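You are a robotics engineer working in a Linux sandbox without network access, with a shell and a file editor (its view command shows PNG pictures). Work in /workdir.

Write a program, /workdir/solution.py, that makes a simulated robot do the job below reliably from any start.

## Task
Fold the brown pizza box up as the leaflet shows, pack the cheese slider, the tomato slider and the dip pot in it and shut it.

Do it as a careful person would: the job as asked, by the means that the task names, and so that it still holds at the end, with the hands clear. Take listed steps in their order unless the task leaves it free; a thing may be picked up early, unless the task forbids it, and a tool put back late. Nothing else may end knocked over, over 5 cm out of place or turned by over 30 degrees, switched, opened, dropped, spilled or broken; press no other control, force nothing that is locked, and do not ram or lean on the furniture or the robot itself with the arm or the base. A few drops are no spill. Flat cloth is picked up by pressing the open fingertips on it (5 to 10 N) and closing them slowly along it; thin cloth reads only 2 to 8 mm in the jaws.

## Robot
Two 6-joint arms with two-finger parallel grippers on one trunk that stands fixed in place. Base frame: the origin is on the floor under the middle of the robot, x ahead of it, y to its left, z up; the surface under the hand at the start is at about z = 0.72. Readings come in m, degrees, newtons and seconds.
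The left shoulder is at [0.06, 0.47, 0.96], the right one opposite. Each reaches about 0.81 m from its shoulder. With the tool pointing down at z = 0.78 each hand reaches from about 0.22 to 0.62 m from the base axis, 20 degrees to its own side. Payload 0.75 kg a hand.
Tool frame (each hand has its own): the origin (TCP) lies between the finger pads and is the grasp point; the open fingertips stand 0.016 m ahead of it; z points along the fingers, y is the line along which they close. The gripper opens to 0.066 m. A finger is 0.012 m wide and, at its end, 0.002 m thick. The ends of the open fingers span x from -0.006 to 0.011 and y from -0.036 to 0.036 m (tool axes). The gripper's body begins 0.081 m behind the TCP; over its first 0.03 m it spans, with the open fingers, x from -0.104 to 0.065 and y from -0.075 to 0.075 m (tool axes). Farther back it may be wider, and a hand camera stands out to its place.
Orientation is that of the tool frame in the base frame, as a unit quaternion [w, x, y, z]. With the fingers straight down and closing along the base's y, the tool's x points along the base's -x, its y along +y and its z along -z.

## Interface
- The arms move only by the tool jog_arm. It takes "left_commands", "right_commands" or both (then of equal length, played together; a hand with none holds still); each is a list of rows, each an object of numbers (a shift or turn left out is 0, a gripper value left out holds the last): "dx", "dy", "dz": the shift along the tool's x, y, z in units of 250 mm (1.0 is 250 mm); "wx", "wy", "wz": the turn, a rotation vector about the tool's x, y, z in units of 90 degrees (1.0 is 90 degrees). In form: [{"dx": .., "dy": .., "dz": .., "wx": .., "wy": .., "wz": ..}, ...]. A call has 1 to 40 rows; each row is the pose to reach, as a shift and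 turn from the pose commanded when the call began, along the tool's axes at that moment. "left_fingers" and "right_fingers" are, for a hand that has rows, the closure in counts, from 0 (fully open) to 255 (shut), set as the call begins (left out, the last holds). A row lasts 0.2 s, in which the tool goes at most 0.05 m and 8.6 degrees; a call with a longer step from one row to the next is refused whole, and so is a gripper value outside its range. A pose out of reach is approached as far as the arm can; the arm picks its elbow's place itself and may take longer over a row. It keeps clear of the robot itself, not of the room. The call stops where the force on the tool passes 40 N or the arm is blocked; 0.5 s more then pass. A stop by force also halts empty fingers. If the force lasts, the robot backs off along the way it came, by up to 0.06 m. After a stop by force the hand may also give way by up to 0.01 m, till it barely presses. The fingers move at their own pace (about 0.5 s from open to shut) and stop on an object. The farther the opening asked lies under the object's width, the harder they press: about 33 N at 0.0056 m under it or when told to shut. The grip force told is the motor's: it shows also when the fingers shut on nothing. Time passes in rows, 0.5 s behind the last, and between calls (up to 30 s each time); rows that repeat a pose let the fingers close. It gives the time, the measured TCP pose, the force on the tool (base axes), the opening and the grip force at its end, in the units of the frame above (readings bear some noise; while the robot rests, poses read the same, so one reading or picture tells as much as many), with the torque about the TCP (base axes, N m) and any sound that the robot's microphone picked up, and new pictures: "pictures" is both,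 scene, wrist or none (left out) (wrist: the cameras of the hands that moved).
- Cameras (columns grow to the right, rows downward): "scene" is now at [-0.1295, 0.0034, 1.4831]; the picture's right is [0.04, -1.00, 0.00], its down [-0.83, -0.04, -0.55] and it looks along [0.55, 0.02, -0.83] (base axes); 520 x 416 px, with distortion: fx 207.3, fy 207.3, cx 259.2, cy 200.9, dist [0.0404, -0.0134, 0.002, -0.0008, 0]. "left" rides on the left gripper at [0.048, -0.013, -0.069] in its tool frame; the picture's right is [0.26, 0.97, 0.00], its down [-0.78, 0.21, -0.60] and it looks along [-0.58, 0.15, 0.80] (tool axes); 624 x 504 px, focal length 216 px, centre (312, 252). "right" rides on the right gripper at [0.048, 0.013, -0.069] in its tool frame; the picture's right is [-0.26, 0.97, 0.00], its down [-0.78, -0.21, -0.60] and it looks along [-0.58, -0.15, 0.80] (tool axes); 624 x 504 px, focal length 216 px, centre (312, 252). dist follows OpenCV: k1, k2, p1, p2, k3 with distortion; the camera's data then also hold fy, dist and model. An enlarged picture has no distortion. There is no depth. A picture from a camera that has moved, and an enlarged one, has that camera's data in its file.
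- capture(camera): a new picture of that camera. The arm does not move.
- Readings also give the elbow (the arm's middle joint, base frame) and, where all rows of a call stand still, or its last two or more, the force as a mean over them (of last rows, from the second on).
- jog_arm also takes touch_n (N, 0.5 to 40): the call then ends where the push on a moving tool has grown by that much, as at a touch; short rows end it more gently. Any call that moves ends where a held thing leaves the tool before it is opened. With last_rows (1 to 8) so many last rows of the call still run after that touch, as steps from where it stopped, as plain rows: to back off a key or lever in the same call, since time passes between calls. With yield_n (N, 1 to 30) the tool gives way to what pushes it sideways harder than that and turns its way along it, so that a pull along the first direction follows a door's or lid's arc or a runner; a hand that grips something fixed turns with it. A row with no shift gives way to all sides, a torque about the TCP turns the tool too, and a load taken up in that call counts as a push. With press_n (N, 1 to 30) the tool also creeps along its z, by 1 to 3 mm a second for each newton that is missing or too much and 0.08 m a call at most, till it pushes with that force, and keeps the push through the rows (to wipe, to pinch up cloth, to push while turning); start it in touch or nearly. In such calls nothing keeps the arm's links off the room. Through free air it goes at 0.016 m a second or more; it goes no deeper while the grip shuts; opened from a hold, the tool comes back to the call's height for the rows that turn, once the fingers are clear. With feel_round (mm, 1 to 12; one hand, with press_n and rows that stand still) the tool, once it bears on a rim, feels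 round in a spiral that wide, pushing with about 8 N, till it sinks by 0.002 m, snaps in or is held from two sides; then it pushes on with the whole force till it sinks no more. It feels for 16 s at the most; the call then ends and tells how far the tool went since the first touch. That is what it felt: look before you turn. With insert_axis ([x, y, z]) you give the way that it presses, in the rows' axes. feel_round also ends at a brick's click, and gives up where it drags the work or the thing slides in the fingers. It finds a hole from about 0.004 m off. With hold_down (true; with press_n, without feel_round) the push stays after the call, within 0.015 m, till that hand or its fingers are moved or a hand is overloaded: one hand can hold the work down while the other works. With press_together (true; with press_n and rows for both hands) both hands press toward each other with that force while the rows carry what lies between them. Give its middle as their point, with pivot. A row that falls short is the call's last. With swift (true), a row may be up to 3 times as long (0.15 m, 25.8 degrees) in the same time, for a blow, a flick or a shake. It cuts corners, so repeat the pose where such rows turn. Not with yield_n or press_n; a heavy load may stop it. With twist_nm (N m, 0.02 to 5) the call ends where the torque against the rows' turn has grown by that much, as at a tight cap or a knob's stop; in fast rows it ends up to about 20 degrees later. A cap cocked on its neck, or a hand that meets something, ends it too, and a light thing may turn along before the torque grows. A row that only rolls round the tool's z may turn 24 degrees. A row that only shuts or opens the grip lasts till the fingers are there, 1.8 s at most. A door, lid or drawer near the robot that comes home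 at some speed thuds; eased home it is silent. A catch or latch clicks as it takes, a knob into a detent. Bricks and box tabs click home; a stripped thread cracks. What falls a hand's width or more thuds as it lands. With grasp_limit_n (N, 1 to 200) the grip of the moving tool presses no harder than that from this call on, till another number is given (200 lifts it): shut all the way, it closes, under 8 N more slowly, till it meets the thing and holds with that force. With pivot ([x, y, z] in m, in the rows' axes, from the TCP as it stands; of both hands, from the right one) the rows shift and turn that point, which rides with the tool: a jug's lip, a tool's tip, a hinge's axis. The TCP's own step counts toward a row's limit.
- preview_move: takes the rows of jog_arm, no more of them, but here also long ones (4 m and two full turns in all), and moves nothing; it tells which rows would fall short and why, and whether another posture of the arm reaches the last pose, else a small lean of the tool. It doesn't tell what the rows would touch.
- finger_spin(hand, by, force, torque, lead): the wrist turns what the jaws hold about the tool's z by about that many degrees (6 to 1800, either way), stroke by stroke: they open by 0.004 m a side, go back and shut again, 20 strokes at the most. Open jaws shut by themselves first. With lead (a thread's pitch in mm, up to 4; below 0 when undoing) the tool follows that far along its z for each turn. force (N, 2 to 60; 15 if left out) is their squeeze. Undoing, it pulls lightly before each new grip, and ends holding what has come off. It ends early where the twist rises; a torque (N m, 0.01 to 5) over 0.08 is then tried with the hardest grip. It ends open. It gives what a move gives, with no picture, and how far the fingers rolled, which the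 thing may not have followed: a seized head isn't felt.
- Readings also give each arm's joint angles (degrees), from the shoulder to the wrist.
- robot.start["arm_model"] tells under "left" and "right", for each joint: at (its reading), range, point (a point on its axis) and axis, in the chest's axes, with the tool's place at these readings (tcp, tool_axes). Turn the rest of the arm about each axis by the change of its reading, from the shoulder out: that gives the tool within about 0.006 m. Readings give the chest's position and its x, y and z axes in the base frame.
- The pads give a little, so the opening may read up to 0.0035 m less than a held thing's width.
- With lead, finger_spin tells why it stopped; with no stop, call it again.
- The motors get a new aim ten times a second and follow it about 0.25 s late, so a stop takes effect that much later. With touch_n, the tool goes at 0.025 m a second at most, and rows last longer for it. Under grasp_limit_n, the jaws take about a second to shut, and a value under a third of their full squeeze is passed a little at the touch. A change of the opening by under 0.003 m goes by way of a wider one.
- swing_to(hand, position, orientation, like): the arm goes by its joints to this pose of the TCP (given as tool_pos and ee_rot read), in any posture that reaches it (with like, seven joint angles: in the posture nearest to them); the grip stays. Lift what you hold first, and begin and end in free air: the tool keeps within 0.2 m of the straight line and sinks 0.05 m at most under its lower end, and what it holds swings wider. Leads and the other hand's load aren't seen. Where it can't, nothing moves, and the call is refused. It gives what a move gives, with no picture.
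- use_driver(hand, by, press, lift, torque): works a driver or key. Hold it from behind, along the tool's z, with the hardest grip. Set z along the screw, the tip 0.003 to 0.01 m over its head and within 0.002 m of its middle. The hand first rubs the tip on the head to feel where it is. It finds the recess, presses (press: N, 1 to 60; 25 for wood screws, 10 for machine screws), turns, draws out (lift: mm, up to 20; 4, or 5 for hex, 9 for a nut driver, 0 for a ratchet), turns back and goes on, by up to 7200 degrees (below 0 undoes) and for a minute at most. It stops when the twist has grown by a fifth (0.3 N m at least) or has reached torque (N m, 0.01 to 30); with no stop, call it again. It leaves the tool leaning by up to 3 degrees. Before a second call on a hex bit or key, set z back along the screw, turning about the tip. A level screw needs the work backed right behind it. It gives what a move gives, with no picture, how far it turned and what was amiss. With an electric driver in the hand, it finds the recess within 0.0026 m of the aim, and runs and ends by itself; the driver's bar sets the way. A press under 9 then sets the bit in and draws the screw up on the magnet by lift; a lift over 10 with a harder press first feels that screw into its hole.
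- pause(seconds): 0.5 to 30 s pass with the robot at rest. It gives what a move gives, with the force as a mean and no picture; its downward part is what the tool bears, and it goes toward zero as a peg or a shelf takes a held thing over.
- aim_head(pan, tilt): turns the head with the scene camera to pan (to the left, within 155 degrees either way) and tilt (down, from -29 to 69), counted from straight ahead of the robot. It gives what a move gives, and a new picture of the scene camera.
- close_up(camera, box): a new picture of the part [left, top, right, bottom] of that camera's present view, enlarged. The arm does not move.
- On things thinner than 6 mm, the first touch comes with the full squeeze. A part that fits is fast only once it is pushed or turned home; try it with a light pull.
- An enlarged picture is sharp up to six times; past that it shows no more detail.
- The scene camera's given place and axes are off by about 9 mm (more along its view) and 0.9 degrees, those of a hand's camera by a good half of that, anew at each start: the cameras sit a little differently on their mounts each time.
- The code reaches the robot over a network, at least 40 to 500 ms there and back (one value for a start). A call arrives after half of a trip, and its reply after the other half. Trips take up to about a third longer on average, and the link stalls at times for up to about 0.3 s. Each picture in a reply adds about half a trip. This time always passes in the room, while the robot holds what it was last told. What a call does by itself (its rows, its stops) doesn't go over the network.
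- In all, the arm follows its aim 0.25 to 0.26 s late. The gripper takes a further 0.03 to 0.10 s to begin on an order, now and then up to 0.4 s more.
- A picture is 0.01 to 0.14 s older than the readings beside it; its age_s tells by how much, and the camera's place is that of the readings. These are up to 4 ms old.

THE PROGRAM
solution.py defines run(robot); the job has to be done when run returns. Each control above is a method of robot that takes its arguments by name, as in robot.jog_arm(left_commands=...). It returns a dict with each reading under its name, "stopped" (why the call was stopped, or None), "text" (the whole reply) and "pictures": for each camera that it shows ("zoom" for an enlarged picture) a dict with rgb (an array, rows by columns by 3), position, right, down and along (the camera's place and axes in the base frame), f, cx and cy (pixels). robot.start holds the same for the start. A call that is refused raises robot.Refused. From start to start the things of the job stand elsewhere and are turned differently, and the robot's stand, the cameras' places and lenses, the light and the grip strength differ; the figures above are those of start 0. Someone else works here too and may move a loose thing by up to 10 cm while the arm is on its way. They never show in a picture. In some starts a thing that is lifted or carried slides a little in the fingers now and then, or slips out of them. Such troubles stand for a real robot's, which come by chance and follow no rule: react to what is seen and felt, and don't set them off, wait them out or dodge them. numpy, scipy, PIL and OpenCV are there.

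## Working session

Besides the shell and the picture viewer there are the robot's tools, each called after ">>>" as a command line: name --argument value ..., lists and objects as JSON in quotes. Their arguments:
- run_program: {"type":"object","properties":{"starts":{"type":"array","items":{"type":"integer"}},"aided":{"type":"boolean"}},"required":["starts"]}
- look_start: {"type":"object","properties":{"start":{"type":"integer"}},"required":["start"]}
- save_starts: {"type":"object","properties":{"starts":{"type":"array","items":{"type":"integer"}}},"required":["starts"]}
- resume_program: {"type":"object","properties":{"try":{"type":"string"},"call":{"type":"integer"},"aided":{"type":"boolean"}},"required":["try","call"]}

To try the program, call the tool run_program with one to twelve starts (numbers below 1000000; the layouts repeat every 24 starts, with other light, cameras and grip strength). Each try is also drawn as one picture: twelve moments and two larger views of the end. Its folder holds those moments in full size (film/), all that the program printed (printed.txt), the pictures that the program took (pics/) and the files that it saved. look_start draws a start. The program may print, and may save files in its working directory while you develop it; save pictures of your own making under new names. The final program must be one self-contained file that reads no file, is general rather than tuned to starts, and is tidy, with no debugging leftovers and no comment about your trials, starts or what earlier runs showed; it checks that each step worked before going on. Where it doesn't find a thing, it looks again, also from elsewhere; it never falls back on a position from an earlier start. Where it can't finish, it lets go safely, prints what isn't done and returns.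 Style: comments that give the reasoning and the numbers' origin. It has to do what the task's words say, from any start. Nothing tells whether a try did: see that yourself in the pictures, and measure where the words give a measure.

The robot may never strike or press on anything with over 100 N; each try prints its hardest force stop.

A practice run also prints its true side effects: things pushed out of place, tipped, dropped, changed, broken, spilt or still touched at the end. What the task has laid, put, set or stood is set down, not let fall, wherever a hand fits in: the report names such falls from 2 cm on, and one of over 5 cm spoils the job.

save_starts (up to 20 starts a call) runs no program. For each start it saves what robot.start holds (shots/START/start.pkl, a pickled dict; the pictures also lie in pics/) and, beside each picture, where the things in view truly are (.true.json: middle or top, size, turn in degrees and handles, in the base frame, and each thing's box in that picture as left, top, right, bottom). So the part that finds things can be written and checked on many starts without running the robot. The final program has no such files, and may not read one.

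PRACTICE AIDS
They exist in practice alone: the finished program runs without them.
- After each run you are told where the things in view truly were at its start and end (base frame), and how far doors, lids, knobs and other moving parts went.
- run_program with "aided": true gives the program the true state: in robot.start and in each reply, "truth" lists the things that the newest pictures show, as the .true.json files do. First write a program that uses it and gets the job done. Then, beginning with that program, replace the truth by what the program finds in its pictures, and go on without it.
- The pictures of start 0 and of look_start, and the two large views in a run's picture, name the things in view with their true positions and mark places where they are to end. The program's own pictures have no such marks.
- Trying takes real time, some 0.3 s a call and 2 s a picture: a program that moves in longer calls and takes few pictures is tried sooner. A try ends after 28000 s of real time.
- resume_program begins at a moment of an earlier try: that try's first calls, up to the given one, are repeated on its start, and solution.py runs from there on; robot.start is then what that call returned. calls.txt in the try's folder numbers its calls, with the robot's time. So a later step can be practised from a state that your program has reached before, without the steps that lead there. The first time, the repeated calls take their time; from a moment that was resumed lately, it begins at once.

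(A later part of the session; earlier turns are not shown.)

>>> run_program --starts '[212,213,214,215,216,217,218,219,220,221,222,223]' --aided false

```text
start 212: the program ran to its end; ended at 1512 s after 577 calls; force stops 2, the hardest at 41 N; side effects: none; picture: runs/064_start212/film.png
truly, at the start (base frame, m): brown pizza box middle [0.327, -0.247, 0.721], turned 114.0 degrees; cheese slider middle [0.594, 0.038, 0.745], turned -45.0 degrees; brown pizza box inside top [0.325, -0.247, 0.723], turned 114.0 degrees; tomato slider middle [0.656, 0.101, 0.745], turned -5.0 degrees; dip pot middle [0.532, -0.024, 0.738], turned -45.0 degrees; brown pizza box left front ear middle [0.484, -0.313, 0.721], turned to -0.0 degrees (shut 90.0, open 0.0); brown pizza box front wall middle [0.436, -0.199, 0.721], turned to -0.0 degrees (shut 90.0, open 0.0); brown pizza box left side middle [0.377, -0.36, 0.721], turned to 0.0 degrees (shut 90.0, open 0.0); brown pizza box wall top middle [0.464, -0.186, 0.721], turned to -0.0 degrees (shut 90.0, open 0.0); brown pizza box inner wall middle [0.492, -0.174, 0.721], turned to -0.0 degrees (shut 90.0, open 0.0); pizza box leaflet middle [0.449, -0.538, 0.853], turned -141.0 degrees; brown pizza box right front ear middle [0.384, -0.086, 0.721], turned to -0.0 degrees (shut 90.0, open 0.0); brown pizza box left back ear middle [0.269, -0.408, 0.721], turned to 0.0 degrees (shut 90.0, open 0.0); yellow t-shirt middle [0.71, -0.326, 0.764], its own corners (two of the hem, then the upper outer ends) [[0.649, -0.398, 0.723], [0.704, -0.305, 0.722], [0.744, -0.473, 0.732], [0.62, -0.332, 0.721]], the middle of its top edge [0.81, -0.27, 0.724], 12% lying open; brown pizza box back wall middle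 [0.217, -0.295, 0.721], turned to -0.0 degrees (shut 90.0, open 0.0); brown pizza box right side middle [0.276, -0.133, 0.721], turned to 0.0 degrees (shut 90.0, open 0.0)
truly, at the end (base frame, m): brown pizza box middle [0.37, -0.107, 0.721], turned 163.0 degrees; brown pizza box inside top [0.369, -0.108, 0.723], turned 163.0 degrees; pizza box leaflet middle [0.45, -0.538, 0.853], turned -141.0 degrees; brown pizza box back wall middle [0.342, -0.195, 0.749], turned to 87.8 degrees (shut 90.0, open 0.0); brown pizza box lid middle [0.368, -0.113, 0.776], turned to 92.6 degrees (shut 90.0, open 0.0); brown pizza box left lid wing middle [0.455, -0.137, 0.754], turned to 93.9 degrees (shut 90.0, open 0.0); brown pizza box right lid wing middle [0.283, -0.083, 0.754], turned to 95.6 degrees (shut 90.0, open 0.0); brown pizza box left side middle [0.462, -0.136, 0.749], turned to 90.0 degrees (shut 90.0, open 0.0); brown pizza box right side middle [0.278, -0.078, 0.749], turned to 91.1 degrees (shut 90.0, open 0.0)
truly, parts that move: brown pizza box left front ear turns from 90 (shut) to 0 (open) degrees: -0 at the start, -25 to 153.2 on the way, 89.6 at the end; brown pizza box front wall turns from 90 (shut) to 0 (open) degrees: -0 at the start, -0.5 to 90.8 on the way, 89.6 at the end; brown pizza box left side turns from 90 (shut) to 0 (open) degrees: 0 at the start, -0.1 to 145.3 on the way, 90 at the end; brown pizza box wall top turns from 90 (shut) to 0 (open) degrees: -0 at the start, -0.3 to 97.7 on the way, 81.5 at the end; brown pizza box inner wall turns from 90 (shut) to 0 (open) degrees: -0 at the start, -0 to 109.5 on the way, 97.7 at the end; brown pizza box right front ear turns from 90 (shut) to 0 (open) degrees: -0 at the start, -68.1 to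 156.1 on the way, 89.6 at the end; brown pizza box left back ear turns from 90 (shut) to 0 (open) degrees: 0 at the start, -25 to 157.6 on the way, 90 at the end; brown pizza box back wall turns from 90 (shut) to 0 (open) degrees: -0 at the start, -0.6 to 90.5 on the way, 87.8 at the end
Trouble on the way to slide the box: stopped in row 5 (right hand): the force on the tool passed its limit at 41 N (the readings are from after the stop); the commanded pose is now the measured one
Trouble on the way to fold the side+: stopped in row 21 (right hand): the force on the tool passed its limit at 40 N (the readings are from after the stop); the commanded pose is now the measured one
The box is folded, packed and shut.

start 213: the program ran to its end; ended at 1491 s after 635 calls; force stops 0; side effects: none; picture: runs/064_start213/film.png
truly, at the start (base frame, m): brown pizza box middle [0.322, -0.229, 0.721], turned 103.0 degrees; cheese slider middle [0.516, 0.122, 0.745], turned 167.0 degrees; brown pizza box inside top [0.32, -0.23, 0.723], turned 103.0 degrees; tomato slider middle [0.497, 0.036, 0.745], turned -153.0 degrees; dip pot middle [0.536, 0.208, 0.738], turned 167.0 degrees; brown pizza box left front ear middle [0.465, -0.323, 0.721], turned to -0.0 degrees (shut 90.0, open 0.0); brown pizza box front wall middle [0.438, -0.202, 0.721], turned to -0.0 degrees (shut 90.0, open 0.0); brown pizza box wall top middle [0.468, -0.195, 0.721], turned to -0.0 degrees (shut 90.0, open 0.0); brown pizza box left side middle [0.35, -0.35, 0.721], turned to 0.0 degrees (shut 90.0, open 0.0); brown pizza box inner wall middle [0.498, -0.188, 0.721], turned to -0.0 degrees (shut 90.0, open 0.0); pizza box leaflet middle [0.466, -0.53, 0.853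], turned -137.0 degrees; yellow t-shirt middle [0.675, -0.29, 0.764], its own corners (two of the hem, then the upper outer ends) [[0.614, -0.362, 0.723], [0.669, -0.269, 0.722], [0.708, -0.438, 0.732], [0.584, -0.296, 0.721]], the middle of its top edge [0.775, -0.235, 0.724], 12% lying open; brown pizza box right front ear middle [0.408, -0.082, 0.721], turned to -0.0 degrees (shut 90.0, open 0.0); order tray middle [0.516, 0.122, 0.724], turned 167.0 degrees; brown pizza box right side middle [0.294, -0.108, 0.721], turned to 0.0 degrees (shut 90.0, open 0.0); brown pizza box left back ear middle [0.236, -0.377, 0.721], turned to 0.0 degrees (shut 90.0, open 0.0)
truly, at the end (base frame, m): brown pizza box middle [0.366, -0.096, 0.721], turned 158.0 degrees; brown pizza box inside top [0.365, -0.098, 0.723], turned 158.0 degrees; pizza box leaflet middle [0.466, -0.53, 0.853], turned -137.0 degrees; brown pizza box back wall middle [0.331, -0.182, 0.749], turned to 88.3 degrees (shut 90.0, open 0.0); brown pizza box right back ear middle [0.27, -0.153, 0.749], turned to 89.5 degrees (shut 90.0, open 0.0); brown pizza box lid middle [0.363, -0.102, 0.773], turned to 93.7 degrees (shut 90.0, open 0.0); brown pizza box left lid wing middle [0.449, -0.134, 0.752], turned to 92.5 degrees (shut 90.0, open 0.0); brown pizza box left side middle [0.456, -0.132, 0.749], turned to 89.7 degrees (shut 90.0, open 0.0); brown pizza box right lid wing middle [0.281, -0.066, 0.752], turned to 94.5 degrees (shut 90.0, open 0.0); brown pizza box right side middle [0.276, -0.06, 0.749], turned to 89.6 degrees (shut 90.0, open 0.0)
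truly, parts that move: brown pizza box left front ear turns from 90 (shut) to 0 (open) degrees: -0 at the start, -31 to 154.9 on the way, 89.6 at the end; brown pizza box front wall turns from 90 (shut) to 0 (open) degrees: -0 at the start, -1 to 90.5 on the way, 89.5 at the end; brown pizza box wall top turns from 90 (shut) to 0 (open) degrees: -0 at the start, -0.5 to 97.5 on the way, 81.8 at the end; brown pizza box left side turns from 90 (shut) to 0 (open) degrees: 0 at the start, -0.1 to 147.6 on the way, 89.7 at the end; brown pizza box inner wall turns from 90 (shut) to 0 (open) degrees: -0 at the start, -0 to 109.5 on the way, 97.3 at the end; brown pizza box right front ear turns from 90 (shut) to 0 (open) degrees: -0 at the start, -27.3 to 156 on the way, 89.6 at the end; brown pizza box right side turns from 90 (shut) to 0 (open) degrees: 0 at the start, 0 to 146.1 on the way, 89.6 at the end; brown pizza box left back ear turns from 90 (shut) to 0 (open) degrees: 0 at the start, -31 to 157.3 on the way, 90 at the end
Trouble on the way to fold the side-: the edge slipped off the finger
The box is folded, packed and shut.

start 214: the program ran to its end; ended at 1555 s after 580 calls; force stops 0; side effects: none; picture: runs/064_start214/film.png
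truly, at the start (base frame, m): brown pizza box middle [0.286, -0.218, 0.721], turned 132.0 degrees; cheese slider middle [0.5, 0.097, 0.745], turned -84.0 degrees; brown pizza box inside top [0.285, -0.219, 0.723], turned 132.0 degrees; tomato slider middle [0.588, 0.107, 0.745], turned -44.0 degrees; dip pot middle [0.413, 0.088, 0.738], turned -84.0 degrees; brown pizza box front wall middle [0.374, -0.137, 0.721], turned to -0.0 degrees (shut 90.0, open 0.0); brown pizza box wall top middle [0.397, -0.116, 0.721], turned to -0.0 degrees (shut 90.0, open 0.0); brown pizza box inner wall middle [0.419, -0.096, 0.721], turned to -0.0 degrees (shut 90.0, open 0.0); brown pizza box right front ear middle [0.289, -0.047, 0.721], turned to -0.0 degrees (shut 90.0, open 0.0); order tray middle [0.5, 0.097, 0.724], turned -84.0 degrees; brown pizza box right side middle [0.202, -0.126, 0.721], turned to 0.0 degrees (shut 90.0, open 0.0); brown pizza box left front ear middle [0.456, -0.23, 0.721], turned to -0.0 degrees (shut 90.0, open 0.0); brown pizza box left side middle [0.37, -0.309, 0.721], turned to 0.0 degrees (shut 90.0, open 0.0); brown pizza box back wall middle [0.198, -0.298, 0.721], turned to -0.0 degrees (shut 90.0, open 0.0); brown pizza box left back ear middle [0.283, -0.388, 0.721], turned to 0.0 degrees (shut 90.0, open 0.0); brown pizza box lid middle [0.114, -0.375, 0.721], turned to 0.0 degrees (shut 90.0, open 0.0)
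truly, at the end (base frame, m): brown pizza box middle [0.371, -0.096, 0.721], turned 158.0 degrees; pizza box leaflet middle [0.442, -0.527, 0.853], turned -143.0 degrees; brown pizza box back wall middle [0.336, -0.181, 0.749], turned to 89.3 degrees (shut 90.0, open 0.0); brown pizza box right back ear middle [0.275, -0.152, 0.749], turned to 89.6 degrees (shut 90.0, open 0.0); brown pizza box lid middle [0.369, -0.101, 0.774], turned to 92.1 degrees (shut 90.0, open 0.0); brown pizza box left lid wing middle [0.455, -0.133, 0.753], turned to 91.2 degrees (shut 90.0, open 0.0); brown pizza box left side middle [0.461, -0.133, 0.749], turned to 89.4 degrees (shut 90.0, open 0.0); brown pizza box right lid wing middle [0.286, -0.064, 0.753], turned to 92.9 degrees (shut 90.0, open 0.0); brown pizza box right side middle [0.282, -0.059, 0.749], turned to 89.4 degrees (shut 90.0, open 0.0)
truly, parts that move: brown pizza box front wall turns from 90 (shut) to 0 (open) degrees: -0 at the start, -1.4 to 90.6 on the way, 89.6 at the end; brown pizza box wall top turns from 90 (shut) to 0 (open) degrees: -0 at the start, -0.4 to 97.6 on the way, 80.4 at the end; brown pizza box inner wall turns from 90 (shut) to 0 (open) degrees: -0 at the start, -0 to 109.5 on the way, 98.7 at the end; brown pizza box right front ear turns from 90 (shut) to 0 (open) degrees: -0 at the start, -27.7 to 156.1 on the way, 89.6 at the end; brown pizza box right side turns from 90 (shut) to 0 (open) degrees: 0 at the start, 0 to 146.2 on the way, 89.4 at the end; brown pizza box left front ear turns from 90 (shut) to 0 (open) degrees: -0 at the start, -25.9 to 155.2 on the way, 89.6 at the end; brown pizza box left side turns from 90 (shut) to 0 (open) degrees: 0 at the start, -0.1 to 145.6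 on the way, 89.4 at the end; brown pizza box back wall turns from 90 (shut) to 0 (open) degrees: -0 at the start, -0.7 to 90.5 on the way, 89.3 at the end
Looking from where the hand is: the right hand fell short
Trouble on the way to fold the side+: the edge slipped off the finger
Trouble on the way to pack the dip pot: the dip pot is not in the fingers
The box is folded, packed and shut.

start 215: the program ran to its end; ended at 1341 s after 593 calls; force stops 0; side effects: none; picture: runs/064_start215/film.png
truly, at the start (base frame, m): brown pizza box middle [0.355, -0.229, 0.721], turned 135.0 degrees; cheese slider middle [0.539, 0.078, 0.745], turned -171.0 degrees; brown pizza box inside top [0.354, -0.23, 0.723], turned 135.0 degrees; tomato slider middle [0.553, -0.009, 0.745], turned -131.0 degrees; dip pot middle [0.525, 0.165, 0.738], turned -171.0 degrees; brown pizza box left side middle [0.444, -0.316, 0.721], turned to 0.0 degrees (shut 90.0, open 0.0); brown pizza box left front ear middle [0.526, -0.232, 0.721], turned to -0.0 degrees (shut 90.0, open 0.0); brown pizza box front wall middle [0.439, -0.144, 0.721], turned to -0.0 degrees (shut 90.0, open 0.0); brown pizza box wall top middle [0.46, -0.122, 0.721], turned to -0.0 degrees (shut 90.0, open 0.0); brown pizza box inner wall middle [0.482, -0.1, 0.721], turned to -0.0 degrees (shut 90.0, open 0.0); brown pizza box left back ear middle [0.361, -0.4, 0.721], turned to 0.0 degrees (shut 90.0, open 0.0); pizza box leaflet middle [0.428, -0.513, 0.853], turned -137.0 degrees; brown pizza box back wall middle [0.271, -0.314, 0.721], turned to -0.0 degrees (shut 90.0, open 0.0); yellow t-shirt middle [0.675, -0.29, 0.764], its own corners (two of the hem, then the upper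 outer ends) [[0.614, -0.362, 0.723], [0.669, -0.269, 0.722], [0.708, -0.438, 0.732], [0.584, -0.296, 0.721]], the middle of its top edge [0.775, -0.235, 0.724], 12% lying open; brown pizza box right side middle [0.266, -0.142, 0.721], turned to 0.0 degrees (shut 90.0, open 0.0); brown pizza box right front ear middle [0.349, -0.058, 0.721], turned to -0.0 degrees (shut 90.0, open 0.0)
truly, at the end (base frame, m): brown pizza box middle [0.374, -0.096, 0.721], turned 161.0 degrees; brown pizza box inside top [0.373, -0.097, 0.723], turned 161.0 degrees; pizza box leaflet middle [0.428, -0.513, 0.853], turned -137.0 degrees; brown pizza box back wall middle [0.344, -0.183, 0.749], turned to 87.7 degrees (shut 90.0, open 0.0); brown pizza box lid middle [0.372, -0.102, 0.777], turned to 92.0 degrees (shut 90.0, open 0.0); brown pizza box left lid wing middle [0.457, -0.128, 0.756], turned to 98.7 degrees (shut 90.0, open 0.0); brown pizza box right lid wing middle [0.287, -0.069, 0.755], turned to 93.8 degrees (shut 90.0, open 0.0); brown pizza box left side middle [0.466, -0.127, 0.749], turned to 89.3 degrees (shut 90.0, open 0.0); brown pizza box right side middle [0.282, -0.064, 0.749], turned to 89.4 degrees (shut 90.0, open 0.0)
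truly, parts that move: brown pizza box left side turns from 90 (shut) to 0 (open) degrees: 0 at the start, 0 to 144.1 on the way, 89.3 at the end; brown pizza box left front ear turns from 90 (shut) to 0 (open) degrees: -0 at the start, -17.6 to 156.1 on the way, 89.6 at the end; brown pizza box front wall turns from 90 (shut) to 0 (open) degrees: -0 at the start, -1.5 to 91.4 on the way, 89.6 at the end; brown pizza box wall top turns from 90 (shut) to 0 (open) degrees: -0 at the start, -0.1 to 96.5 on the way, 80.9 at the end; brown pizza box inner wall turns from 90 (shut) to 0 (open) degrees: -0 at the start, -0 to 109.4 on the way, 98.2 at the end; brown pizza box left back ear turns from 90 (shut) to 0 (open) degrees: 0 at the start, -17.9 to 156 on the way, 89.5 at the end; brown pizza box back wall turns from 90 (shut) to 0 (open) degrees: -0 at the start, -0.6 to 90.5 on the way, 87.7 at the end; brown pizza box right side turns from 90 (shut) to 0 (open) degrees: 0 at the start, 0 to 148 on the way, 89.4 at the end
Trouble on the way to fold the wing-: the edge slipped off the finger
Trouble on the way to fold the wing-: the edge slipped off the finger
Trouble on the way to fold the wing+: the edge slipped off the finger
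The box is folded, packed and shut.

start 216: the program ran to its end; ended at 1534 s after 671 calls; force stops 1, the hardest at 40 N; side effects: none; picture: runs/064_start216/film.png
truly, at the start (base frame, m): brown pizza box middle [0.306, -0.246, 0.721], turned 142.0 degrees; cheese slider middle [0.562, -0.011, 0.745], turned 36.0 degrees; brown pizza box inside top [0.305, -0.247, 0.723], turned 142.0 degrees; tomato slider middle [0.51, 0.059, 0.745], turned 76.0 degrees; dip pot middle [0.615, -0.082, 0.738], turned 36.0 degrees; brown pizza box left side middle [0.404, -0.322, 0.721], turned to 0.0 degrees (shut 90.0, open 0.0); brown pizza box left back ear middle [0.331, -0.415, 0.721], turned to 0.0 degrees (shut 90.0, open 0.0); brown pizza box back wall middle [0.232, -0.339, 0.721], turned to -0.0 degrees (shut 90.0, open 0.0); pizza box leaflet middle [0.441, -0.536, 0.853], turned -138.0 degrees; brown pizza box left front ear middle [0.476, -0.23, 0.721], turned to -0.0 degrees (shut 90.0, open 0.0); brown pizza box front wall middle [0.38, -0.152, 0.721], turned to -0.0 degrees (shut 90.0, open 0.0); brown pizza box right side middle [0.209, -0.169, 0.721], turned to 0.0 degrees (shut 90.0, open 0.0); brown pizza box wall top middle [0.399, -0.128, 0.721], turned to -0.0 degrees (shut 90.0, open 0.0); brown pizza box left lid wing middle [0.249, -0.502, 0.721], turned to 0.0 degrees (shut 90.0, open 0.0); brown pizza box lid middle [0.162, -0.429, 0.721], turned to 0.0 degrees (shut 90.0, open 0.0); brown pizza box inner wall middle [0.418, -0.104, 0.721], turned to -0.0 degrees (shut 90.0, open 0.0)
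truly, at the end (base frame, m): brown pizza box middle [0.372, -0.114, 0.721], turned 155.0 degrees; brown pizza box inside top [0.372, -0.115, 0.723], turned 155.0 degrees; pizza box leaflet middle [0.441, -0.536, 0.853], turned -138.0 degrees; brown pizza box back wall middle [0.333, -0.197, 0.749], turned to 87.8 degrees (shut 90.0, open 0.0); brown pizza box right back ear middle [0.274, -0.165, 0.749], turned to 89.6 degrees (shut 90.0, open 0.0); brown pizza box lid middle [0.369, -0.12, 0.776], turned to 92.8 degrees (shut 90.0, open 0.0); brown pizza box left lid wing middle [0.451, -0.155, 0.754], turned to 97.2 degrees (shut 90.0, open 0.0); brown pizza box left side middle [0.46, -0.155, 0.749], turned to 89.4 degrees (shut 90.0, open 0.0); brown pizza box right lid wing middle [0.289, -0.078, 0.754], turned to 94.5 degrees (shut 90.0, open 0.0); brown pizza box right side middle [0.285, -0.072, 0.749], turned to 89.5 degrees (shut 90.0, open 0.0); tool head leaflet middle [0.481, -0.554, 1.493], turned -135.0 degrees
truly, parts that move: brown pizza box left side turns from 90 (shut) to 0 (open) degrees: 0 at the start, 0 to 146 on the way, 89.4 at the end; brown pizza box left back ear turns from 90 (shut) to 0 (open) degrees: 0 at the start, -23.1 to 155.9 on the way, 89.5 at the end; brown pizza box back wall turns from 90 (shut) to 0 (open) degrees: -0 at the start, -0.9 to 90.5 on the way, 87.8 at the end; brown pizza box left front ear turns from 90 (shut) to 0 (open) degrees: -0 at the start, -22.8 to 155.9 on the way, 89.6 at the end; brown pizza box front wall turns from 90 (shut) to 0 (open) degrees: -0 at the start, -1.5 to 90.5 on the way, 89.6 at the end; brown pizza box right side turns from 90 (shut) to 0 (open) degrees: 0 at the start, 0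 to 147.2 on the way, 89.5 at the end; brown pizza box wall top turns from 90 (shut) to 0 (open) degrees: -0 at the start, -0.4 to 97.7 on the way, 79.3 at the end; brown pizza box left lid wing turns from 90 (shut) to 0 (open) degrees: 0 at the start, 0 to 164.7 on the way, 97.2 at the end
Trouble on the way to fold the side+: stopped in row 6 (right hand): the force on the tool passed its limit at 40 N (the readings are from after the stop); the commanded pose is now the measured one
Trouble on the way to fold the side+: the edge slipped off the finger
The box is folded, packed and shut.

start 217: the program ran to its end; ended at 1365 s after 610 calls; force stops 0; side effects: none; picture: runs/064_start217/film.png
truly, at the start (base frame, m): brown pizza box middle [0.288, -0.219, 0.721], turned 149.0 degrees; cheese slider middle [0.539, 0.097, 0.745], turned 143.0 degrees; brown pizza box inside top [0.287, -0.221, 0.723], turned 149.0 degrees; tomato slider middle [0.487, 0.027, 0.745], turned -177.0 degrees; dip pot middle [0.592, 0.168, 0.738], turned 143.0 degrees; brown pizza box left side middle [0.394, -0.284, 0.721], turned to 0.0 degrees (shut 90.0, open 0.0); brown pizza box front wall middle [0.35, -0.118, 0.721], turned to -0.0 degrees (shut 90.0, open 0.0); brown pizza box left front ear middle [0.455, -0.184, 0.721], turned to -0.0 degrees (shut 90.0, open 0.0); brown pizza box wall top middle [0.366, -0.091, 0.721], turned to -0.0 degrees (shut 90.0, open 0.0); brown pizza box inner wall middle [0.382, -0.065, 0.721], turned to -0.0 degrees (shut 90.0, open 0.0); brown pizza box right front ear middle [0.243, -0.055, 0.721], turned to -0.0 degrees (shut 90.0, open 0.0); order tray middle [0.539, 0.097, 0.724], turned 143.0 degrees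; brown pizza box back wall middle [0.226, -0.321, 0.721], turned to -0.0 degrees (shut 90.0, open 0.0); brown pizza box left back ear middle [0.333, -0.384, 0.721], turned to 0.0 degrees (shut 90.0, open 0.0); brown pizza box right side middle [0.182, -0.155, 0.721], turned to 0.0 degrees (shut 90.0, open 0.0); pizza box leaflet middle [0.407, -0.51, 0.853], turned -131.0 degrees
truly, at the end (base frame, m): brown pizza box middle [0.367, -0.107, 0.721], turned 160.0 degrees; pizza box leaflet middle [0.411, -0.515, 0.853], turned -132.0 degrees; brown pizza box back wall middle [0.336, -0.194, 0.749], turned to 89.3 degrees (shut 90.0, open 0.0); brown pizza box lid middle [0.365, -0.112, 0.777], turned to 90.6 degrees (shut 90.0, open 0.0); brown pizza box left lid wing middle [0.451, -0.14, 0.755], turned to 94.6 degrees (shut 90.0, open 0.0); brown pizza box left side middle [0.458, -0.14, 0.749], turned to 89.2 degrees (shut 90.0, open 0.0); brown pizza box right lid wing middle [0.281, -0.078, 0.755], turned to 93.0 degrees (shut 90.0, open 0.0); brown pizza box right side middle [0.276, -0.074, 0.749], turned to 89.2 degrees (shut 90.0, open 0.0); tool head leaflet middle [0.481, -0.554, 1.493], turned -135.0 degrees
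truly, parts that move: brown pizza box left side turns from 90 (shut) to 0 (open) degrees: 0 at the start, 0 to 145.2 on the way, 89.2 at the end; brown pizza box front wall turns from 90 (shut) to 0 (open) degrees: -0 at the start, -1.8 to 90.9 on the way, 89.6 at the end; brown pizza box left front ear turns from 90 (shut) to 0 (open) degrees: -0 at the start, -24.7 to 151.9 on the way, 89.6 at the end; brown pizza box wall top turns from 90 (shut) to 0 (open) degrees: -0 at the start, -0.5 to 96.8 on the way, 78.6 at the end; brown pizza box inner wall turns from 90 (shut) to 0 (open) degrees: -0 at the start, -0 to 109.2 on the way, 100.5 at the end; brown pizza box right front ear turns from 90 (shut) to 0 (open) degrees: -0 at the start, -27.6 to 155.2 on the way, 89.6 at the end; brown pizza box back wall turns from 90 (shut) to 0 (open) degrees: -0 at the start, -1.1 to 89.3 on the way, 89.3 at the end; brown pizza box left back ear turns from 90 (shut) to 0 (open) degrees: 0 at the start, -24.6 to 156.7 on the way, 89.6 at the end
Trouble on the way to fold the side-: the edge slipped off the finger
Trouble on the way to fold the side-: the edge slipped off the finger
Trouble on the way to fold the side+: the edge slipped off the finger
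Trouble on the way to fold the wing+: the edge slipped off the finger
Trouble on the way to pack the tomato slider: the right hand fell short
The box is folded, packed and shut.

start 218: the program ran to its end; ended at 1345 s after 569 calls; force stops 0; side effects: none; picture: runs/064_start218/film.png
truly, at the start (base frame, m): brown pizza box middle [0.398, -0.127, 0.721], turned 135.0 degrees; cheese slider middle [0.595, 0.161, 0.745], turned 39.0 degrees; brown pizza box inside top [0.397, -0.129, 0.723], turned 135.0 degrees; tomato slider middle [0.54, 0.229, 0.745], turned 79.0 degrees; dip pot middle [0.651, 0.093, 0.738], turned 39.0 degrees; brown pizza box right side middle [0.31, -0.04, 0.721], turned to 0.0 degrees (shut 90.0, open 0.0); brown pizza box right back ear middle [0.227, -0.123, 0.721], turned to 0.0 degrees (shut 90.0, open 0.0); brown pizza box back wall middle [0.314, -0.212, 0.721], turned to -0.0 degrees (shut 90.0, open 0.0); brown pizza box right front ear middle [0.393, 0.044, 0.721], turned to -0.0 degrees (shut 90.0, open 0.0); brown pizza box front wall middle [0.482, -0.043, 0.721], turned to -0.0 degrees (shut 90.0, open 0.0); brown pizza box wall top middle [0.504, -0.021, 0.721], turned to -0.0 degrees (shut 90.0, open 0.0); brown pizza box left side middle [0.486, -0.215, 0.721], turned to 0.0 degrees (shut 90.0, open 0.0); order tray middle [0.595, 0.161, 0.724], turned 39.0 degrees; brown pizza box left back ear middle [0.403, -0.298, 0.721], turned to 0.0 degrees (shut 90.0, open 0.0); brown pizza box right lid wing middle [0.15, -0.215, 0.721], turned to 0.0 degrees (shut 90.0, open 0.0); brown pizza box lid middle [0.234, -0.293, 0.721], turned to 0.0 degrees (shut 90.0, open 0.0)
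truly, at the end (base frame, m): brown pizza box middle [0.351, -0.111, 0.721], turned 156.0 degrees; pizza box leaflet middle [0.51, -0.447, 0.853], turned -139.0 degrees; brown pizza box back wall middle [0.313, -0.196, 0.749], turned to 87.2 degrees (shut 90.0, open 0.0); brown pizza box lid middle [0.348, -0.119, 0.787], turned to 85.7 degrees (shut 90.0, open 0.0); brown pizza box right back ear middle [0.254, -0.164, 0.749], turned to 89.4 degrees (shut 90.0, open 0.0); brown pizza box left lid wing middle [0.433, -0.15, 0.766], turned to 94.4 degrees (shut 90.0, open 0.0); brown pizza box left side middle [0.439, -0.151, 0.749], turned to 90.1 degrees (shut 90.0, open 0.0); brown pizza box right lid wing middle [0.268, -0.076, 0.766], turned to 94.5 degrees (shut 90.0, open 0.0); brown pizza box right side middle [0.263, -0.072, 0.749], turned to 89.8 degrees (shut 90.0, open 0.0); brown pizza box lid flap middle [0.384, -0.039, 0.775], turned to 91.8 degrees (shut 90.0, open 0.0); brown pizza box wall top middle [0.387, -0.03, 0.777], turned to 80.9 degrees (shut 90.0, open 0.0)
truly, parts that move: brown pizza box right side turns from 90 (shut) to 0 (open) degrees: 0 at the start, -0.1 to 147 on the way, 89.8 at the end; brown pizza box right back ear turns from 90 (shut) to 0 (open) degrees: 0 at the start, -28 to 156.1 on the way, 89.4 at the end; brown pizza box back wall turns from 90 (shut) to 0 (open) degrees: -0 at the start, -0.2 to 90.5 on the way, 87.2 at the end; brown pizza box right front ear turns from 90 (shut) to 0 (open) degrees: -0 at the start, -28 to 155.1 on the way, 89.6 at the end; brown pizza box front wall turns from 90 (shut) to 0 (open) degrees: -0 at the start, -0.7 to 91.6 on the way, 89.6 at the end; brown pizza box wall top turns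 from 90 (shut) to 0 (open) degrees: -0 at the start, -0.3 to 97.1 on the way, 80.9 at the end; brown pizza box left side turns from 90 (shut) to 0 (open) degrees: 0 at the start, -0.1 to 146.9 on the way, 90.1 at the end; brown pizza box left back ear turns from 90 (shut) to 0 (open) degrees: 0 at the start, -27.9 to 155.8 on the way, 89.5 at the end
Trouble on the way to fold the wing+: the edge slipped off the finger
Trouble on the way to shut the lid: the flap has not gone in
The box is folded, packed and shut.

start 219: the program ran to its end; ended at 1343 s after 529 calls; force stops 0; side effects: none; picture: runs/064_start219/film.png
truly, at the start (base frame, m): brown pizza box middle [0.334, -0.15, 0.721], turned 110.0 degrees; cheese slider middle [0.598, 0.176, 0.745], turned 77.0 degrees; brown pizza box inside top [0.332, -0.151, 0.723], turned 110.0 degrees; tomato slider middle [0.513, 0.196, 0.745], turned 117.0 degrees; dip pot middle [0.684, 0.155, 0.738], turned 77.0 degrees; brown pizza box left side middle [0.376, -0.267, 0.721], turned to 0.0 degrees (shut 90.0, open 0.0); brown pizza box right front ear middle [0.403, 0.006, 0.721], turned to -0.0 degrees (shut 90.0, open 0.0); brown pizza box front wall middle [0.446, -0.11, 0.721], turned to -0.0 degrees (shut 90.0, open 0.0); brown pizza box left front ear middle [0.486, -0.228, 0.721], turned to -0.0 degrees (shut 90.0, open 0.0); brown pizza box right side middle [0.292, -0.034, 0.721], turned to 0.0 degrees (shut 90.0, open 0.0); brown pizza box wall top middle [0.475, -0.1, 0.721], turned to -0.0 degrees (shut 90.0, open 0.0); brown pizza box back wall middle [0.222, -0.191, 0.721], turned to -0.0 degrees (shut 90.0, open 0.0); brown pizza box left back ear middle [0.265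, -0.307, 0.721], turned to 0.0 degrees (shut 90.0, open 0.0); brown pizza box inner wall middle [0.504, -0.09, 0.721], turned to -0.0 degrees (shut 90.0, open 0.0); pizza box leaflet middle [0.508, -0.47, 0.853], turned -134.0 degrees; order tray middle [0.598, 0.176, 0.724], turned 77.0 degrees
truly, at the end (base frame, m): brown pizza box middle [0.358, -0.098, 0.721], turned 159.0 degrees; pizza box leaflet middle [0.508, -0.47, 0.853], turned -134.0 degrees; brown pizza box back wall middle [0.324, -0.184, 0.749], turned to 87.8 degrees (shut 90.0, open 0.0); brown pizza box right back ear middle [0.263, -0.156, 0.749], turned to 89.5 degrees (shut 90.0, open 0.0); brown pizza box lid middle [0.356, -0.105, 0.776], turned to 92.8 degrees (shut 90.0, open 0.0); brown pizza box left lid wing middle [0.441, -0.135, 0.754], turned to 93.0 degrees (shut 90.0, open 0.0); brown pizza box left side middle [0.448, -0.133, 0.749], turned to 89.6 degrees (shut 90.0, open 0.0); brown pizza box right lid wing middle [0.273, -0.069, 0.754], turned to 95.4 degrees (shut 90.0, open 0.0); brown pizza box right side middle [0.268, -0.063, 0.749], turned to 90.3 degrees (shut 90.0, open 0.0)
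truly, parts that move: brown pizza box left side turns from 90 (shut) to 0 (open) degrees: 0 at the start, 0 to 147.4 on the way, 89.6 at the end; brown pizza box right front ear turns from 90 (shut) to 0 (open) degrees: -0 at the start, -41.2 to 155.5 on the way, 89.6 at the end; brown pizza box front wall turns from 90 (shut) to 0 (open) degrees: -0 at the start, -1.1 to 90.9 on the way, 89.6 at the end; brown pizza box left front ear turns from 90 (shut) to 0 (open) degrees: -0 at the start, -29.9 to 155.4 on the way, 89.6 at the end; brown pizza box right side turns from 90 (shut) to 0 (open) degrees: 0 at the start, -0.1 to 150 on the way, 90.3 at the end; brown pizza box wall top turns from 90 (shut) to 0 (open) degrees: -0 at the start, -0.2 to 97.5 on the way, 81.5 at the end; brown pizza box back wall turns from 90 (shut) to 0 (open) degrees: -0 at the start, -0.6 to 90.5 on the way, 87.8 at the end; brown pizza box left back ear turns from 90 (shut) to 0 (open) degrees: 0 at the start, -29.9 to 156.9 on the way, 89.7 at the end
The box is folded, packed and shut.

start 220: the program ran to its end; ended at 1434 s after 630 calls; force stops 0; side effects: none; picture: runs/064_start220/film.png
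truly, at the start (base frame, m): brown pizza box middle [0.33, -0.225, 0.721], turned 102.0 degrees; cheese slider middle [0.595, 0.089, 0.745], turned 141.0 degrees; brown pizza box inside top [0.328, -0.225, 0.723], turned 102.0 degrees; tomato slider middle [0.54, 0.02, 0.745], turned -179.0 degrees; dip pot middle [0.65, 0.157, 0.738], turned 141.0 degrees; brown pizza box front wall middle [0.446, -0.199, 0.721], turned to -0.0 degrees (shut 90.0, open 0.0); brown pizza box wall top middle [0.476, -0.193, 0.721], turned to -0.0 degrees (shut 90.0, open 0.0); brown pizza box left side middle [0.356, -0.346, 0.721], turned to -0.0 degrees (shut 90.0, open 0.0); brown pizza box right side middle [0.303, -0.104, 0.721], turned to 0.0 degrees (shut 90.0, open 0.0); brown pizza box inner wall middle [0.506, -0.186, 0.721], turned to -0.0 degrees (shut 90.0, open 0.0); brown pizza box left front ear middle [0.471, -0.321, 0.721], turned to -0.0 degrees (shut 90.0, open 0.0); brown pizza box right front ear middle [0.418, -0.079, 0.721], turned to -0.0 degrees (shut 90.0, open 0.0); brown pizza box back wall middle [0.213, -0.25, 0.721], turned to -0.0 degrees (shut 90.0, open 0.0); brown pizza box left back ear middle [0.241, -0.371, 0.721], turned to 0.0 degrees (shut 90.0, open 0.0); pizza box leaflet middle [0.494, -0.499, 0.853], turned -140.0 degrees; order tray middle [0.595, 0.089, 0.724], turned 141.0 degrees
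truly, at the end (base frame, m): brown pizza box middle [0.369, -0.105, 0.721], turned 160.0 degrees; brown pizza box inside top [0.369, -0.106, 0.723], turned 160.0 degrees; pizza box leaflet middle [0.494, -0.499, 0.853], turned -140.0 degrees; brown pizza box back wall middle [0.338, -0.192, 0.749], turned to 87.8 degrees (shut 90.0, open 0.0); brown pizza box right back ear middle [0.276, -0.165, 0.749], turned to 89.6 degrees (shut 90.0, open 0.0); brown pizza box lid middle [0.367, -0.111, 0.776], turned to 92.5 degrees (shut 90.0, open 0.0); brown pizza box left lid wing middle [0.452, -0.138, 0.755], turned to 98.3 degrees (shut 90.0, open 0.0); brown pizza box left side middle [0.46, -0.138, 0.749], turned to 89.4 degrees (shut 90.0, open 0.0); brown pizza box right lid wing middle [0.284, -0.077, 0.755], turned to 95.5 degrees (shut 90.0, open 0.0); brown pizza box right side middle [0.278, -0.072, 0.749], turned to 89.5 degrees (shut 90.0, open 0.0)
truly, parts that move: brown pizza box front wall turns from 90 (shut) to 0 (open) degrees: -0 at the start, -2.6 to 90.6 on the way, 89.5 at the end; brown pizza box wall top turns from 90 (shut) to 0 (open) degrees: -0 at the start, -0.5 to 97.2 on the way, 81.6 at the end; brown pizza box left side turns from 90 (shut) to 0 (open) degrees: -0 at the start, -0.1 to 146.9 on the way, 89.4 at the end; brown pizza box right side turns from 90 (shut) to 0 (open) degrees: 0 at the start, -0.1 to 147.5 on the way, 89.5 at the end; brown pizza box inner wall turns from 90 (shut) to 0 (open) degrees: -0 at the start, -0 to 109.8 on the way, 97.6 at the end; brown pizza box left front ear turns from 90 (shut) to 0 (open) degrees: -0 at the start, -27.9 to 157.1 on the way, 89.6 at the end; brown pizza box right front ear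 turns from 90 (shut) to 0 (open) degrees: -0 at the start, -30.4 to 154.4 on the way, 89.6 at the end; brown pizza box back wall turns from 90 (shut) to 0 (open) degrees: -0 at the start, -1 to 90.5 on the way, 87.8 at the end
Trouble on the way to fold the side-: the edge slipped off the finger
Trouble on the way to fold the side-: the edge slipped off the finger
Trouble on the way to fold the side+: the edge slipped off the finger
Trouble on the way to fold the wing+: the edge slipped off the finger
The box is folded, packed and shut.

start 221: the program ran to its end; ended at 1526 s after 558 calls; force stops 0; side effects: none; picture: runs/064_start221/film.png
truly, at the start (base frame, m): brown pizza box middle [0.385, -0.107, 0.721], turned 133.0 degrees; cheese slider middle [0.586, 0.171, 0.745], turned 40.0 degrees; brown pizza box inside top [0.383, -0.108, 0.723], turned 133.0 degrees; tomato slider middle [0.53, 0.238, 0.745], turned 80.0 degrees; dip pot middle [0.642, 0.103, 0.738], turned 40.0 degrees; brown pizza box right side middle [0.3, -0.016, 0.721], turned to 0.0 degrees (shut 90.0, open 0.0); brown pizza box right back ear middle [0.214, -0.097, 0.721], turned to 0.0 degrees (shut 90.0, open 0.0); brown pizza box back wall middle [0.298, -0.189, 0.721], turned to -0.0 degrees (shut 90.0, open 0.0); brown pizza box right front ear middle [0.385, 0.064, 0.721], turned to -0.0 degrees (shut 90.0, open 0.0); brown pizza box right lid wing middle [0.134, -0.187, 0.721], turned to 0.0 degrees (shut 90.0, open 0.0); brown pizza box front wall middle [0.472, -0.025, 0.721], turned to -0.0 degrees (shut 90.0, open 0.0); brown pizza box lid middle [0.215, -0.267, 0.721], turned to 0.0 degrees (shut 90.0, open 0.0); brown pizza box wall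 top middle [0.494, -0.004, 0.721], turned to -0.0 degrees (shut 90.0, open 0.0); brown pizza box left side middle [0.47, -0.197, 0.721], turned to 0.0 degrees (shut 90.0, open 0.0); brown pizza box left back ear middle [0.384, -0.278, 0.721], turned to 0.0 degrees (shut 90.0, open 0.0); brown pizza box inner wall middle [0.516, 0.017, 0.721], turned to -0.0 degrees (shut 90.0, open 0.0)
truly, at the end (base frame, m): brown pizza box middle [0.363, -0.095, 0.721], turned 159.0 degrees; brown pizza box inside top [0.363, -0.097, 0.723], turned 159.0 degrees; pizza box leaflet middle [0.51, -0.453, 0.853], turned -144.0 degrees; brown pizza box back wall middle [0.33, -0.181, 0.749], turned to 87.8 degrees (shut 90.0, open 0.0); brown pizza box lid middle [0.361, -0.102, 0.774], turned to 93.7 degrees (shut 90.0, open 0.0); brown pizza box left lid wing middle [0.446, -0.132, 0.753], turned to 94.2 degrees (shut 90.0, open 0.0); brown pizza box left side middle [0.453, -0.13, 0.749], turned to 89.9 degrees (shut 90.0, open 0.0); brown pizza box right lid wing middle [0.277, -0.066, 0.753], turned to 92.8 degrees (shut 90.0, open 0.0); brown pizza box right side middle [0.273, -0.06, 0.749], turned to 89.8 degrees (shut 90.0, open 0.0)
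truly, parts that move: brown pizza box right side turns from 90 (shut) to 0 (open) degrees: 0 at the start, -0.1 to 148 on the way, 89.8 at the end; brown pizza box right back ear turns from 90 (shut) to 0 (open) degrees: 0 at the start, -32.7 to 156.6 on the way, 89.5 at the end; brown pizza box back wall turns from 90 (shut) to 0 (open) degrees: -0 at the start, -0.3 to 90.5 on the way, 87.8 at the end; brown pizza box right front ear turns from 90 (shut) to 0 (open) degrees: -0 at the start, -32.7 to 155.2 on the way, 89.6 at the end; brown pizza box right lid wing turns from 90 (shut) to 0 (open) degrees: 0 at the start, 0 to 156.3 on the way, 92.8 at the end; brown pizza box front wall turns from 90 (shut) to 0 (open) degrees: -0 at the start, -1.5 to 91.6 on the way, 89.6 at the end; brown pizza box lid turns from 90 (shut) to 0 (open) degrees: 0 at the start, -4.1 to 93.7 on the way, 93.7 at the end; brown pizza box wall top turns from 90 (shut) to 0 (open) degrees: -0 at the start, -0.2 to 97.7 on the way, 81.6 at the end
Trouble on the way to fold the wing+: the edge slipped off the finger
The box is folded, packed and shut.

start 222: the program ran to its end; ended at 1193 s after 556 calls; force stops 0; side effects: none; picture: runs/064_start222/film.png
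truly, at the start (base frame, m): brown pizza box middle [0.314, -0.227, 0.721], turned 131.0 degrees; cheese slider middle [0.552, 0.115, 0.745], turned 143.0 degrees; brown pizza box inside top [0.313, -0.228, 0.723], turned 131.0 degrees; tomato slider middle [0.499, 0.044, 0.745], turned -177.0 degrees; dip pot middle [0.604, 0.185, 0.738], turned 143.0 degrees; brown pizza box front wall middle [0.405, -0.149, 0.721], turned to -0.0 degrees (shut 90.0, open 0.0); brown pizza box wall top middle [0.428, -0.129, 0.721], turned to -0.0 degrees (shut 90.0, open 0.0); brown pizza box inner wall middle [0.452, -0.11, 0.721], turned to -0.0 degrees (shut 90.0, open 0.0); brown pizza box left front ear middle [0.484, -0.245, 0.721], turned to -0.0 degrees (shut 90.0, open 0.0); brown pizza box left side middle [0.395, -0.321, 0.721], turned to 0.0 degrees (shut 90.0, open 0.0); brown pizza box right front ear middle [0.323, -0.056, 0.721], turned to -0.0 degrees (shut 90.0, open 0.0); brown pizza box right side middle [0.234, -0.133, 0.721], turned to 0.0 degrees (shut 90.0, open 0.0); brown pizza box back wall middle [0.224, -0.305, 0.721], turned to -0.0 degrees (shut 90.0, open 0.0); brown pizza box left back ear middle [0.306, -0.398, 0.721], turned to 0.0 degrees (shut 90.0, open 0.0); order tray middle [0.552, 0.115, 0.724], turned 143.0 degrees; brown pizza box lid middle [0.137, -0.379, 0.721], turned to 0.0 degrees (shut 90.0, open 0.0)
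truly, at the end (base frame, m): brown pizza box middle [0.365, -0.107, 0.721], turned 159.0 degrees; cheese slider middle [0.321, -0.09, 0.744], turned -155.0 degrees; brown pizza box inside top [0.364, -0.108, 0.723], turned 159.0 degrees; tomato slider middle [0.382, -0.137, 0.744], turned 159.0 degrees; dip pot middle [0.38, -0.071, 0.745], turned 71.0 degrees; brown pizza box lid flap middle [0.265, -0.37, 0.865], turned to 67.7 degrees (shut 90.0, open 0.0); brown pizza box left lid wing middle [0.378, -0.329, 0.817], turned to 93.0 degrees (shut 90.0, open 0.0); brown pizza box lid middle [0.29, -0.305, 0.797], turned to -1.7 degrees (shut 90.0, open 0.0); brown pizza box right lid wing middle [0.209, -0.265, 0.817], turned to 96.6 degrees (shut 90.0, open 0.0); brown pizza box back wall middle [0.324, -0.214, 0.737], turned to 33.3 degrees (shut 90.0, open 0.0); brown pizza box left back ear middle [0.397, -0.213, 0.749], turned to 89.9 degrees (shut 90.0, open 0.0); brown pizza box right back ear middle [0.271, -0.166, 0.749], turned to 89.9 degrees (shut 90.0, open 0.0); pizza box leaflet middle [0.486, -0.587, 0.853], turned -138.0 degrees; brown pizza box left side middle [0.455, -0.141, 0.749], turned to 89.4 degrees (shut 90.0, open 0.0); brown pizza box right side middle [0.274, -0.073, 0.749], turned to 89.7 degrees (shut 90.0, open 0.0)
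truly, parts that move: brown pizza box front wall turns from 90 (shut) to 0 (open) degrees: -0 at the start, -1.6 to 91 on the way, 89.6 at the end; brown pizza box wall top turns from 90 (shut) to 0 (open) degrees: -0 at the start, -0.5 to 97 on the way, 80.9 at the end; brown pizza box inner wall turns from 90 (shut) to 0 (open) degrees: -0 at the start, -0 to 109.7 on the way, 98.2 at the end; brown pizza box left front ear turns from 90 (shut) to 0 (open) degrees: -0 at the start, -26 to 154.6 on the way, 89.6 at the end; brown pizza box left side turns from 90 (shut) to 0 (open) degrees: 0 at the start, 0 to 145.6 on the way, 89.4 at the end; brown pizza box right front ear turns from 90 (shut) to 0 (open) degrees: -0 at the start, -38.5 to 155.3 on the way, 89.6 at the end; brown pizza box right side turns from 90 (shut) to 0 (open) degrees: 0 at the start, -0.1 to 149.3 on the way, 89.7 at the end; brown pizza box back wall turns from 90 (shut) to 0 (open) degrees: -0 at the start, -0.9 to 90.5 on the way, 33.3 at the end
Trouble on the way to fold the side-: the edge slipped off the finger
Trouble on the way to fold the wing+: the edge slipped off the finger
Stopped: the sliders and the dip pot are not all to be seen. Not done: pack the sliders and the dip pot; shut the lid.

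start 223: the program ran to its end; ended at 1327 s after 586 calls; force stops 1, the hardest at 40 N; side effects: none; picture: runs/064_start223/film.png
truly, at the start (base frame, m): brown pizza box middle [0.337, -0.239, 0.721], turned 141.0 degrees; cheese slider middle [0.486, 0.049, 0.745], turned 31.0 degrees; brown pizza box inside top [0.336, -0.24, 0.723], turned 141.0 degrees; tomato slider middle [0.441, 0.125, 0.745], turned 71.0 degrees; dip pot middle [0.531, -0.026, 0.738], turned 31.0 degrees; pizza box leaflet middle [0.43, -0.511, 0.853], turned -133.0 degrees; order tray middle [0.486, 0.049, 0.724], turned 31.0 degrees; brown pizza box right front ear middle [0.316, -0.07, 0.721], turned to -0.0 degrees (shut 90.0, open 0.0); brown pizza box left side middle [0.433, -0.318, 0.721], turned to 0.0 degrees (shut 90.0, open 0.0); brown pizza box left back ear middle [0.359, -0.409, 0.721], turned to 0.0 degrees (shut 90.0, open 0.0); brown pizza box inner wall middle [0.452, -0.1, 0.721], turned to -0.0 degrees (shut 90.0, open 0.0); brown pizza box back wall middle [0.262, -0.331, 0.721], turned to -0.0 degrees (shut 90.0, open 0.0); brown pizza box left front ear middle [0.508, -0.227, 0.721], turned to -0.0 degrees (shut 90.0, open 0.0); brown pizza box wall top middle [0.433, -0.123, 0.721], turned to -0.0 degrees (shut 90.0, open 0.0); brown pizza box front wall middle [0.413, -0.147, 0.721], turned to -0.0 degrees (shut 90.0, open 0.0); brown pizza box left lid wing middle [0.275, -0.494, 0.721], turned to 0.0 degrees (shut 90.0, open 0.0)
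truly, at the end (base frame, m): brown pizza box inside top [0.375, -0.121, 0.723], turned 166.0 degrees; pizza box leaflet middle [0.43, -0.511, 0.853], turned -133.0 degrees; brown pizza box back wall middle [0.353, -0.21, 0.749], turned to 87.8 degrees (shut 90.0, open 0.0); brown pizza box lid middle [0.374, -0.127, 0.775], turned to 93.2 degrees (shut 90.0, open 0.0); brown pizza box right lid wing middle [0.288, -0.102, 0.754], turned to 97.1 degrees (shut 90.0, open 0.0); brown pizza box left lid wing middle [0.463, -0.145, 0.753], turned to 92.9 degrees (shut 90.0, open 0.0); brown pizza box right side middle [0.282, -0.097, 0.749], turned to 90.3 degrees (shut 90.0, open 0.0); brown pizza box left side middle [0.469, -0.143, 0.749], turned to 89.5 degrees (shut 90.0, open 0.0); tool head leaflet middle [0.481, -0.554, 1.493], turned -135.0 degrees; brown pizza box wall top middle [0.397, -0.034, 0.777], turned to 84.7 degrees (shut 90.0, open 0.0)
truly, parts that move: brown pizza box right front ear turns from 90 (shut) to 0 (open) degrees: -0 at the start, -34.2 to 156.8 on the way, 89.6 at the end; brown pizza box left side turns from 90 (shut) to 0 (open) degrees: 0 at the start, 0 to 143.2 on the way, 89.5 at the end; brown pizza box left back ear turns from 90 (shut) to 0 (open) degrees: 0 at the start, -15.2 to 155.3 on the way, 89.5 at the end; brown pizza box inner wall turns from 90 (shut) to 0 (open) degrees: -0 at the start, -0 to 110.4 on the way, 94.5 at the end; brown pizza box back wall turns from 90 (shut) to 0 (open) degrees: -0 at the start, -0.5 to 90.5 on the way, 87.8 at the end; brown pizza box left front ear turns from 90 (shut) to 0 (open) degrees: -0 at the start, -14.9 to 154.7 on the way, 89.6 at the end; brown pizza box wall top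 turns from 90 (shut) to 0 (open) degrees: -0 at the start, -0.4 to 98.4 on the way, 84.7 at the end; brown pizza box front wall turns from 90 (shut) to 0 (open) degrees: -0 at the start, -1.9 to 90.8 on the way, 89.5 at the end
Trouble on the way to fold the wing+: the edge slipped off the finger
Trouble on the way to shut the lid: stopped in row 4 (right hand): the force on the tool passed its limit at 40 N (the readings are from after the stop); the commanded pose is now the measured one
The box is folded, packed and shut.
```

```bash
cd /workdir; cp solution.py /tmp/final_v2.py; for d in $(ls -d runs/* | tail -12); do echo == $d; cut -c1-170 $d/printed.txt | sort | uniq -c | sort -rn | head -12; done
```

```text
== runs/064_start212
      1 Trouble on the way to slide the box: stopped in row 5 (right hand): the force on the tool passed its limit at 41 N (the readings are from after the stop); the commanded p
      1 Trouble on the way to fold the side+: stopped in row 21 (right hand): the force on the tool passed its limit at 40 N (the readings are from after the stop); the commanded
      1 The box is folded, packed and shut.
== runs/064_start213
      1 Trouble on the way to fold the side-: the edge slipped off the finger
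      1 The box is folded, packed and shut.
== runs/064_start214
      1 Trouble on the way to pack the dip pot: the dip pot is not in the fingers
      1 Trouble on the way to fold the side+: the edge slipped off the finger
      1 The box is folded, packed and shut.
      1 Looking from where the hand is: the right hand fell short
== runs/064_start215
      2 Trouble on the way to fold the wing-: the edge slipped off the finger
      1 Trouble on the way to fold the wing+: the edge slipped off the finger
      1 The box is folded, packed and shut.
== runs/064_start216
      1 Trouble on the way to fold the side+: the edge slipped off the finger
      1 Trouble on the way to fold the side+: stopped in row 6 (right hand): the force on the tool passed its limit at 40 N (the readings are from after the stop); the commanded 
      1 The box is folded, packed and shut.
== runs/064_start217
      2 Trouble on the way to fold the side-: the edge slipped off the finger
      1 Trouble on the way to pack the tomato slider: the right hand fell short
      1 Trouble on the way to fold the wing+: the edge slipped off the finger
      1 Trouble on the way to fold the side+: the edge slipped off the finger
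      1 The box is folded, packed and shut.
== runs/064_start218
      1 Trouble on the way to shut the lid: the flap has not gone in
      1 Trouble on the way to fold the wing+: the edge slipped off the finger
      1 The box is folded, packed and shut.
== runs/064_start219
      1 The box is folded, packed and shut.
== runs/064_start220
      2 Trouble on the way to fold the side-: the edge slipped off the finger
      1 Trouble on the way to fold the wing+: the edge slipped off the finger
      1 Trouble on the way to fold the side+: the edge slipped off the finger
      1 The box is folded, packed and shut.
== runs/064_start221
      1 Trouble on the way to fold the wing+: the edge slipped off the finger
      1 The box is folded, packed and shut.
== runs/064_start222
      1 Trouble on the way to fold the wing+: the edge slipped off the finger
      1 Trouble on the way to fold the side-: the edge slipped off the finger
      1 Stopped: the sliders and the dip pot are not all to be seen. Not done: pack the sliders and the dip pot; shut the lid.
== runs/064_start223
      1 Trouble on the way to shut the lid: stopped in row 4 (right hand): the force on the tool passed its limit at 40 N (the readings are from after the stop); the commanded po
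      1 Trouble on the way to fold the wing+: the edge slipped off the finger
      1 The box is folded, packed and shut.
```

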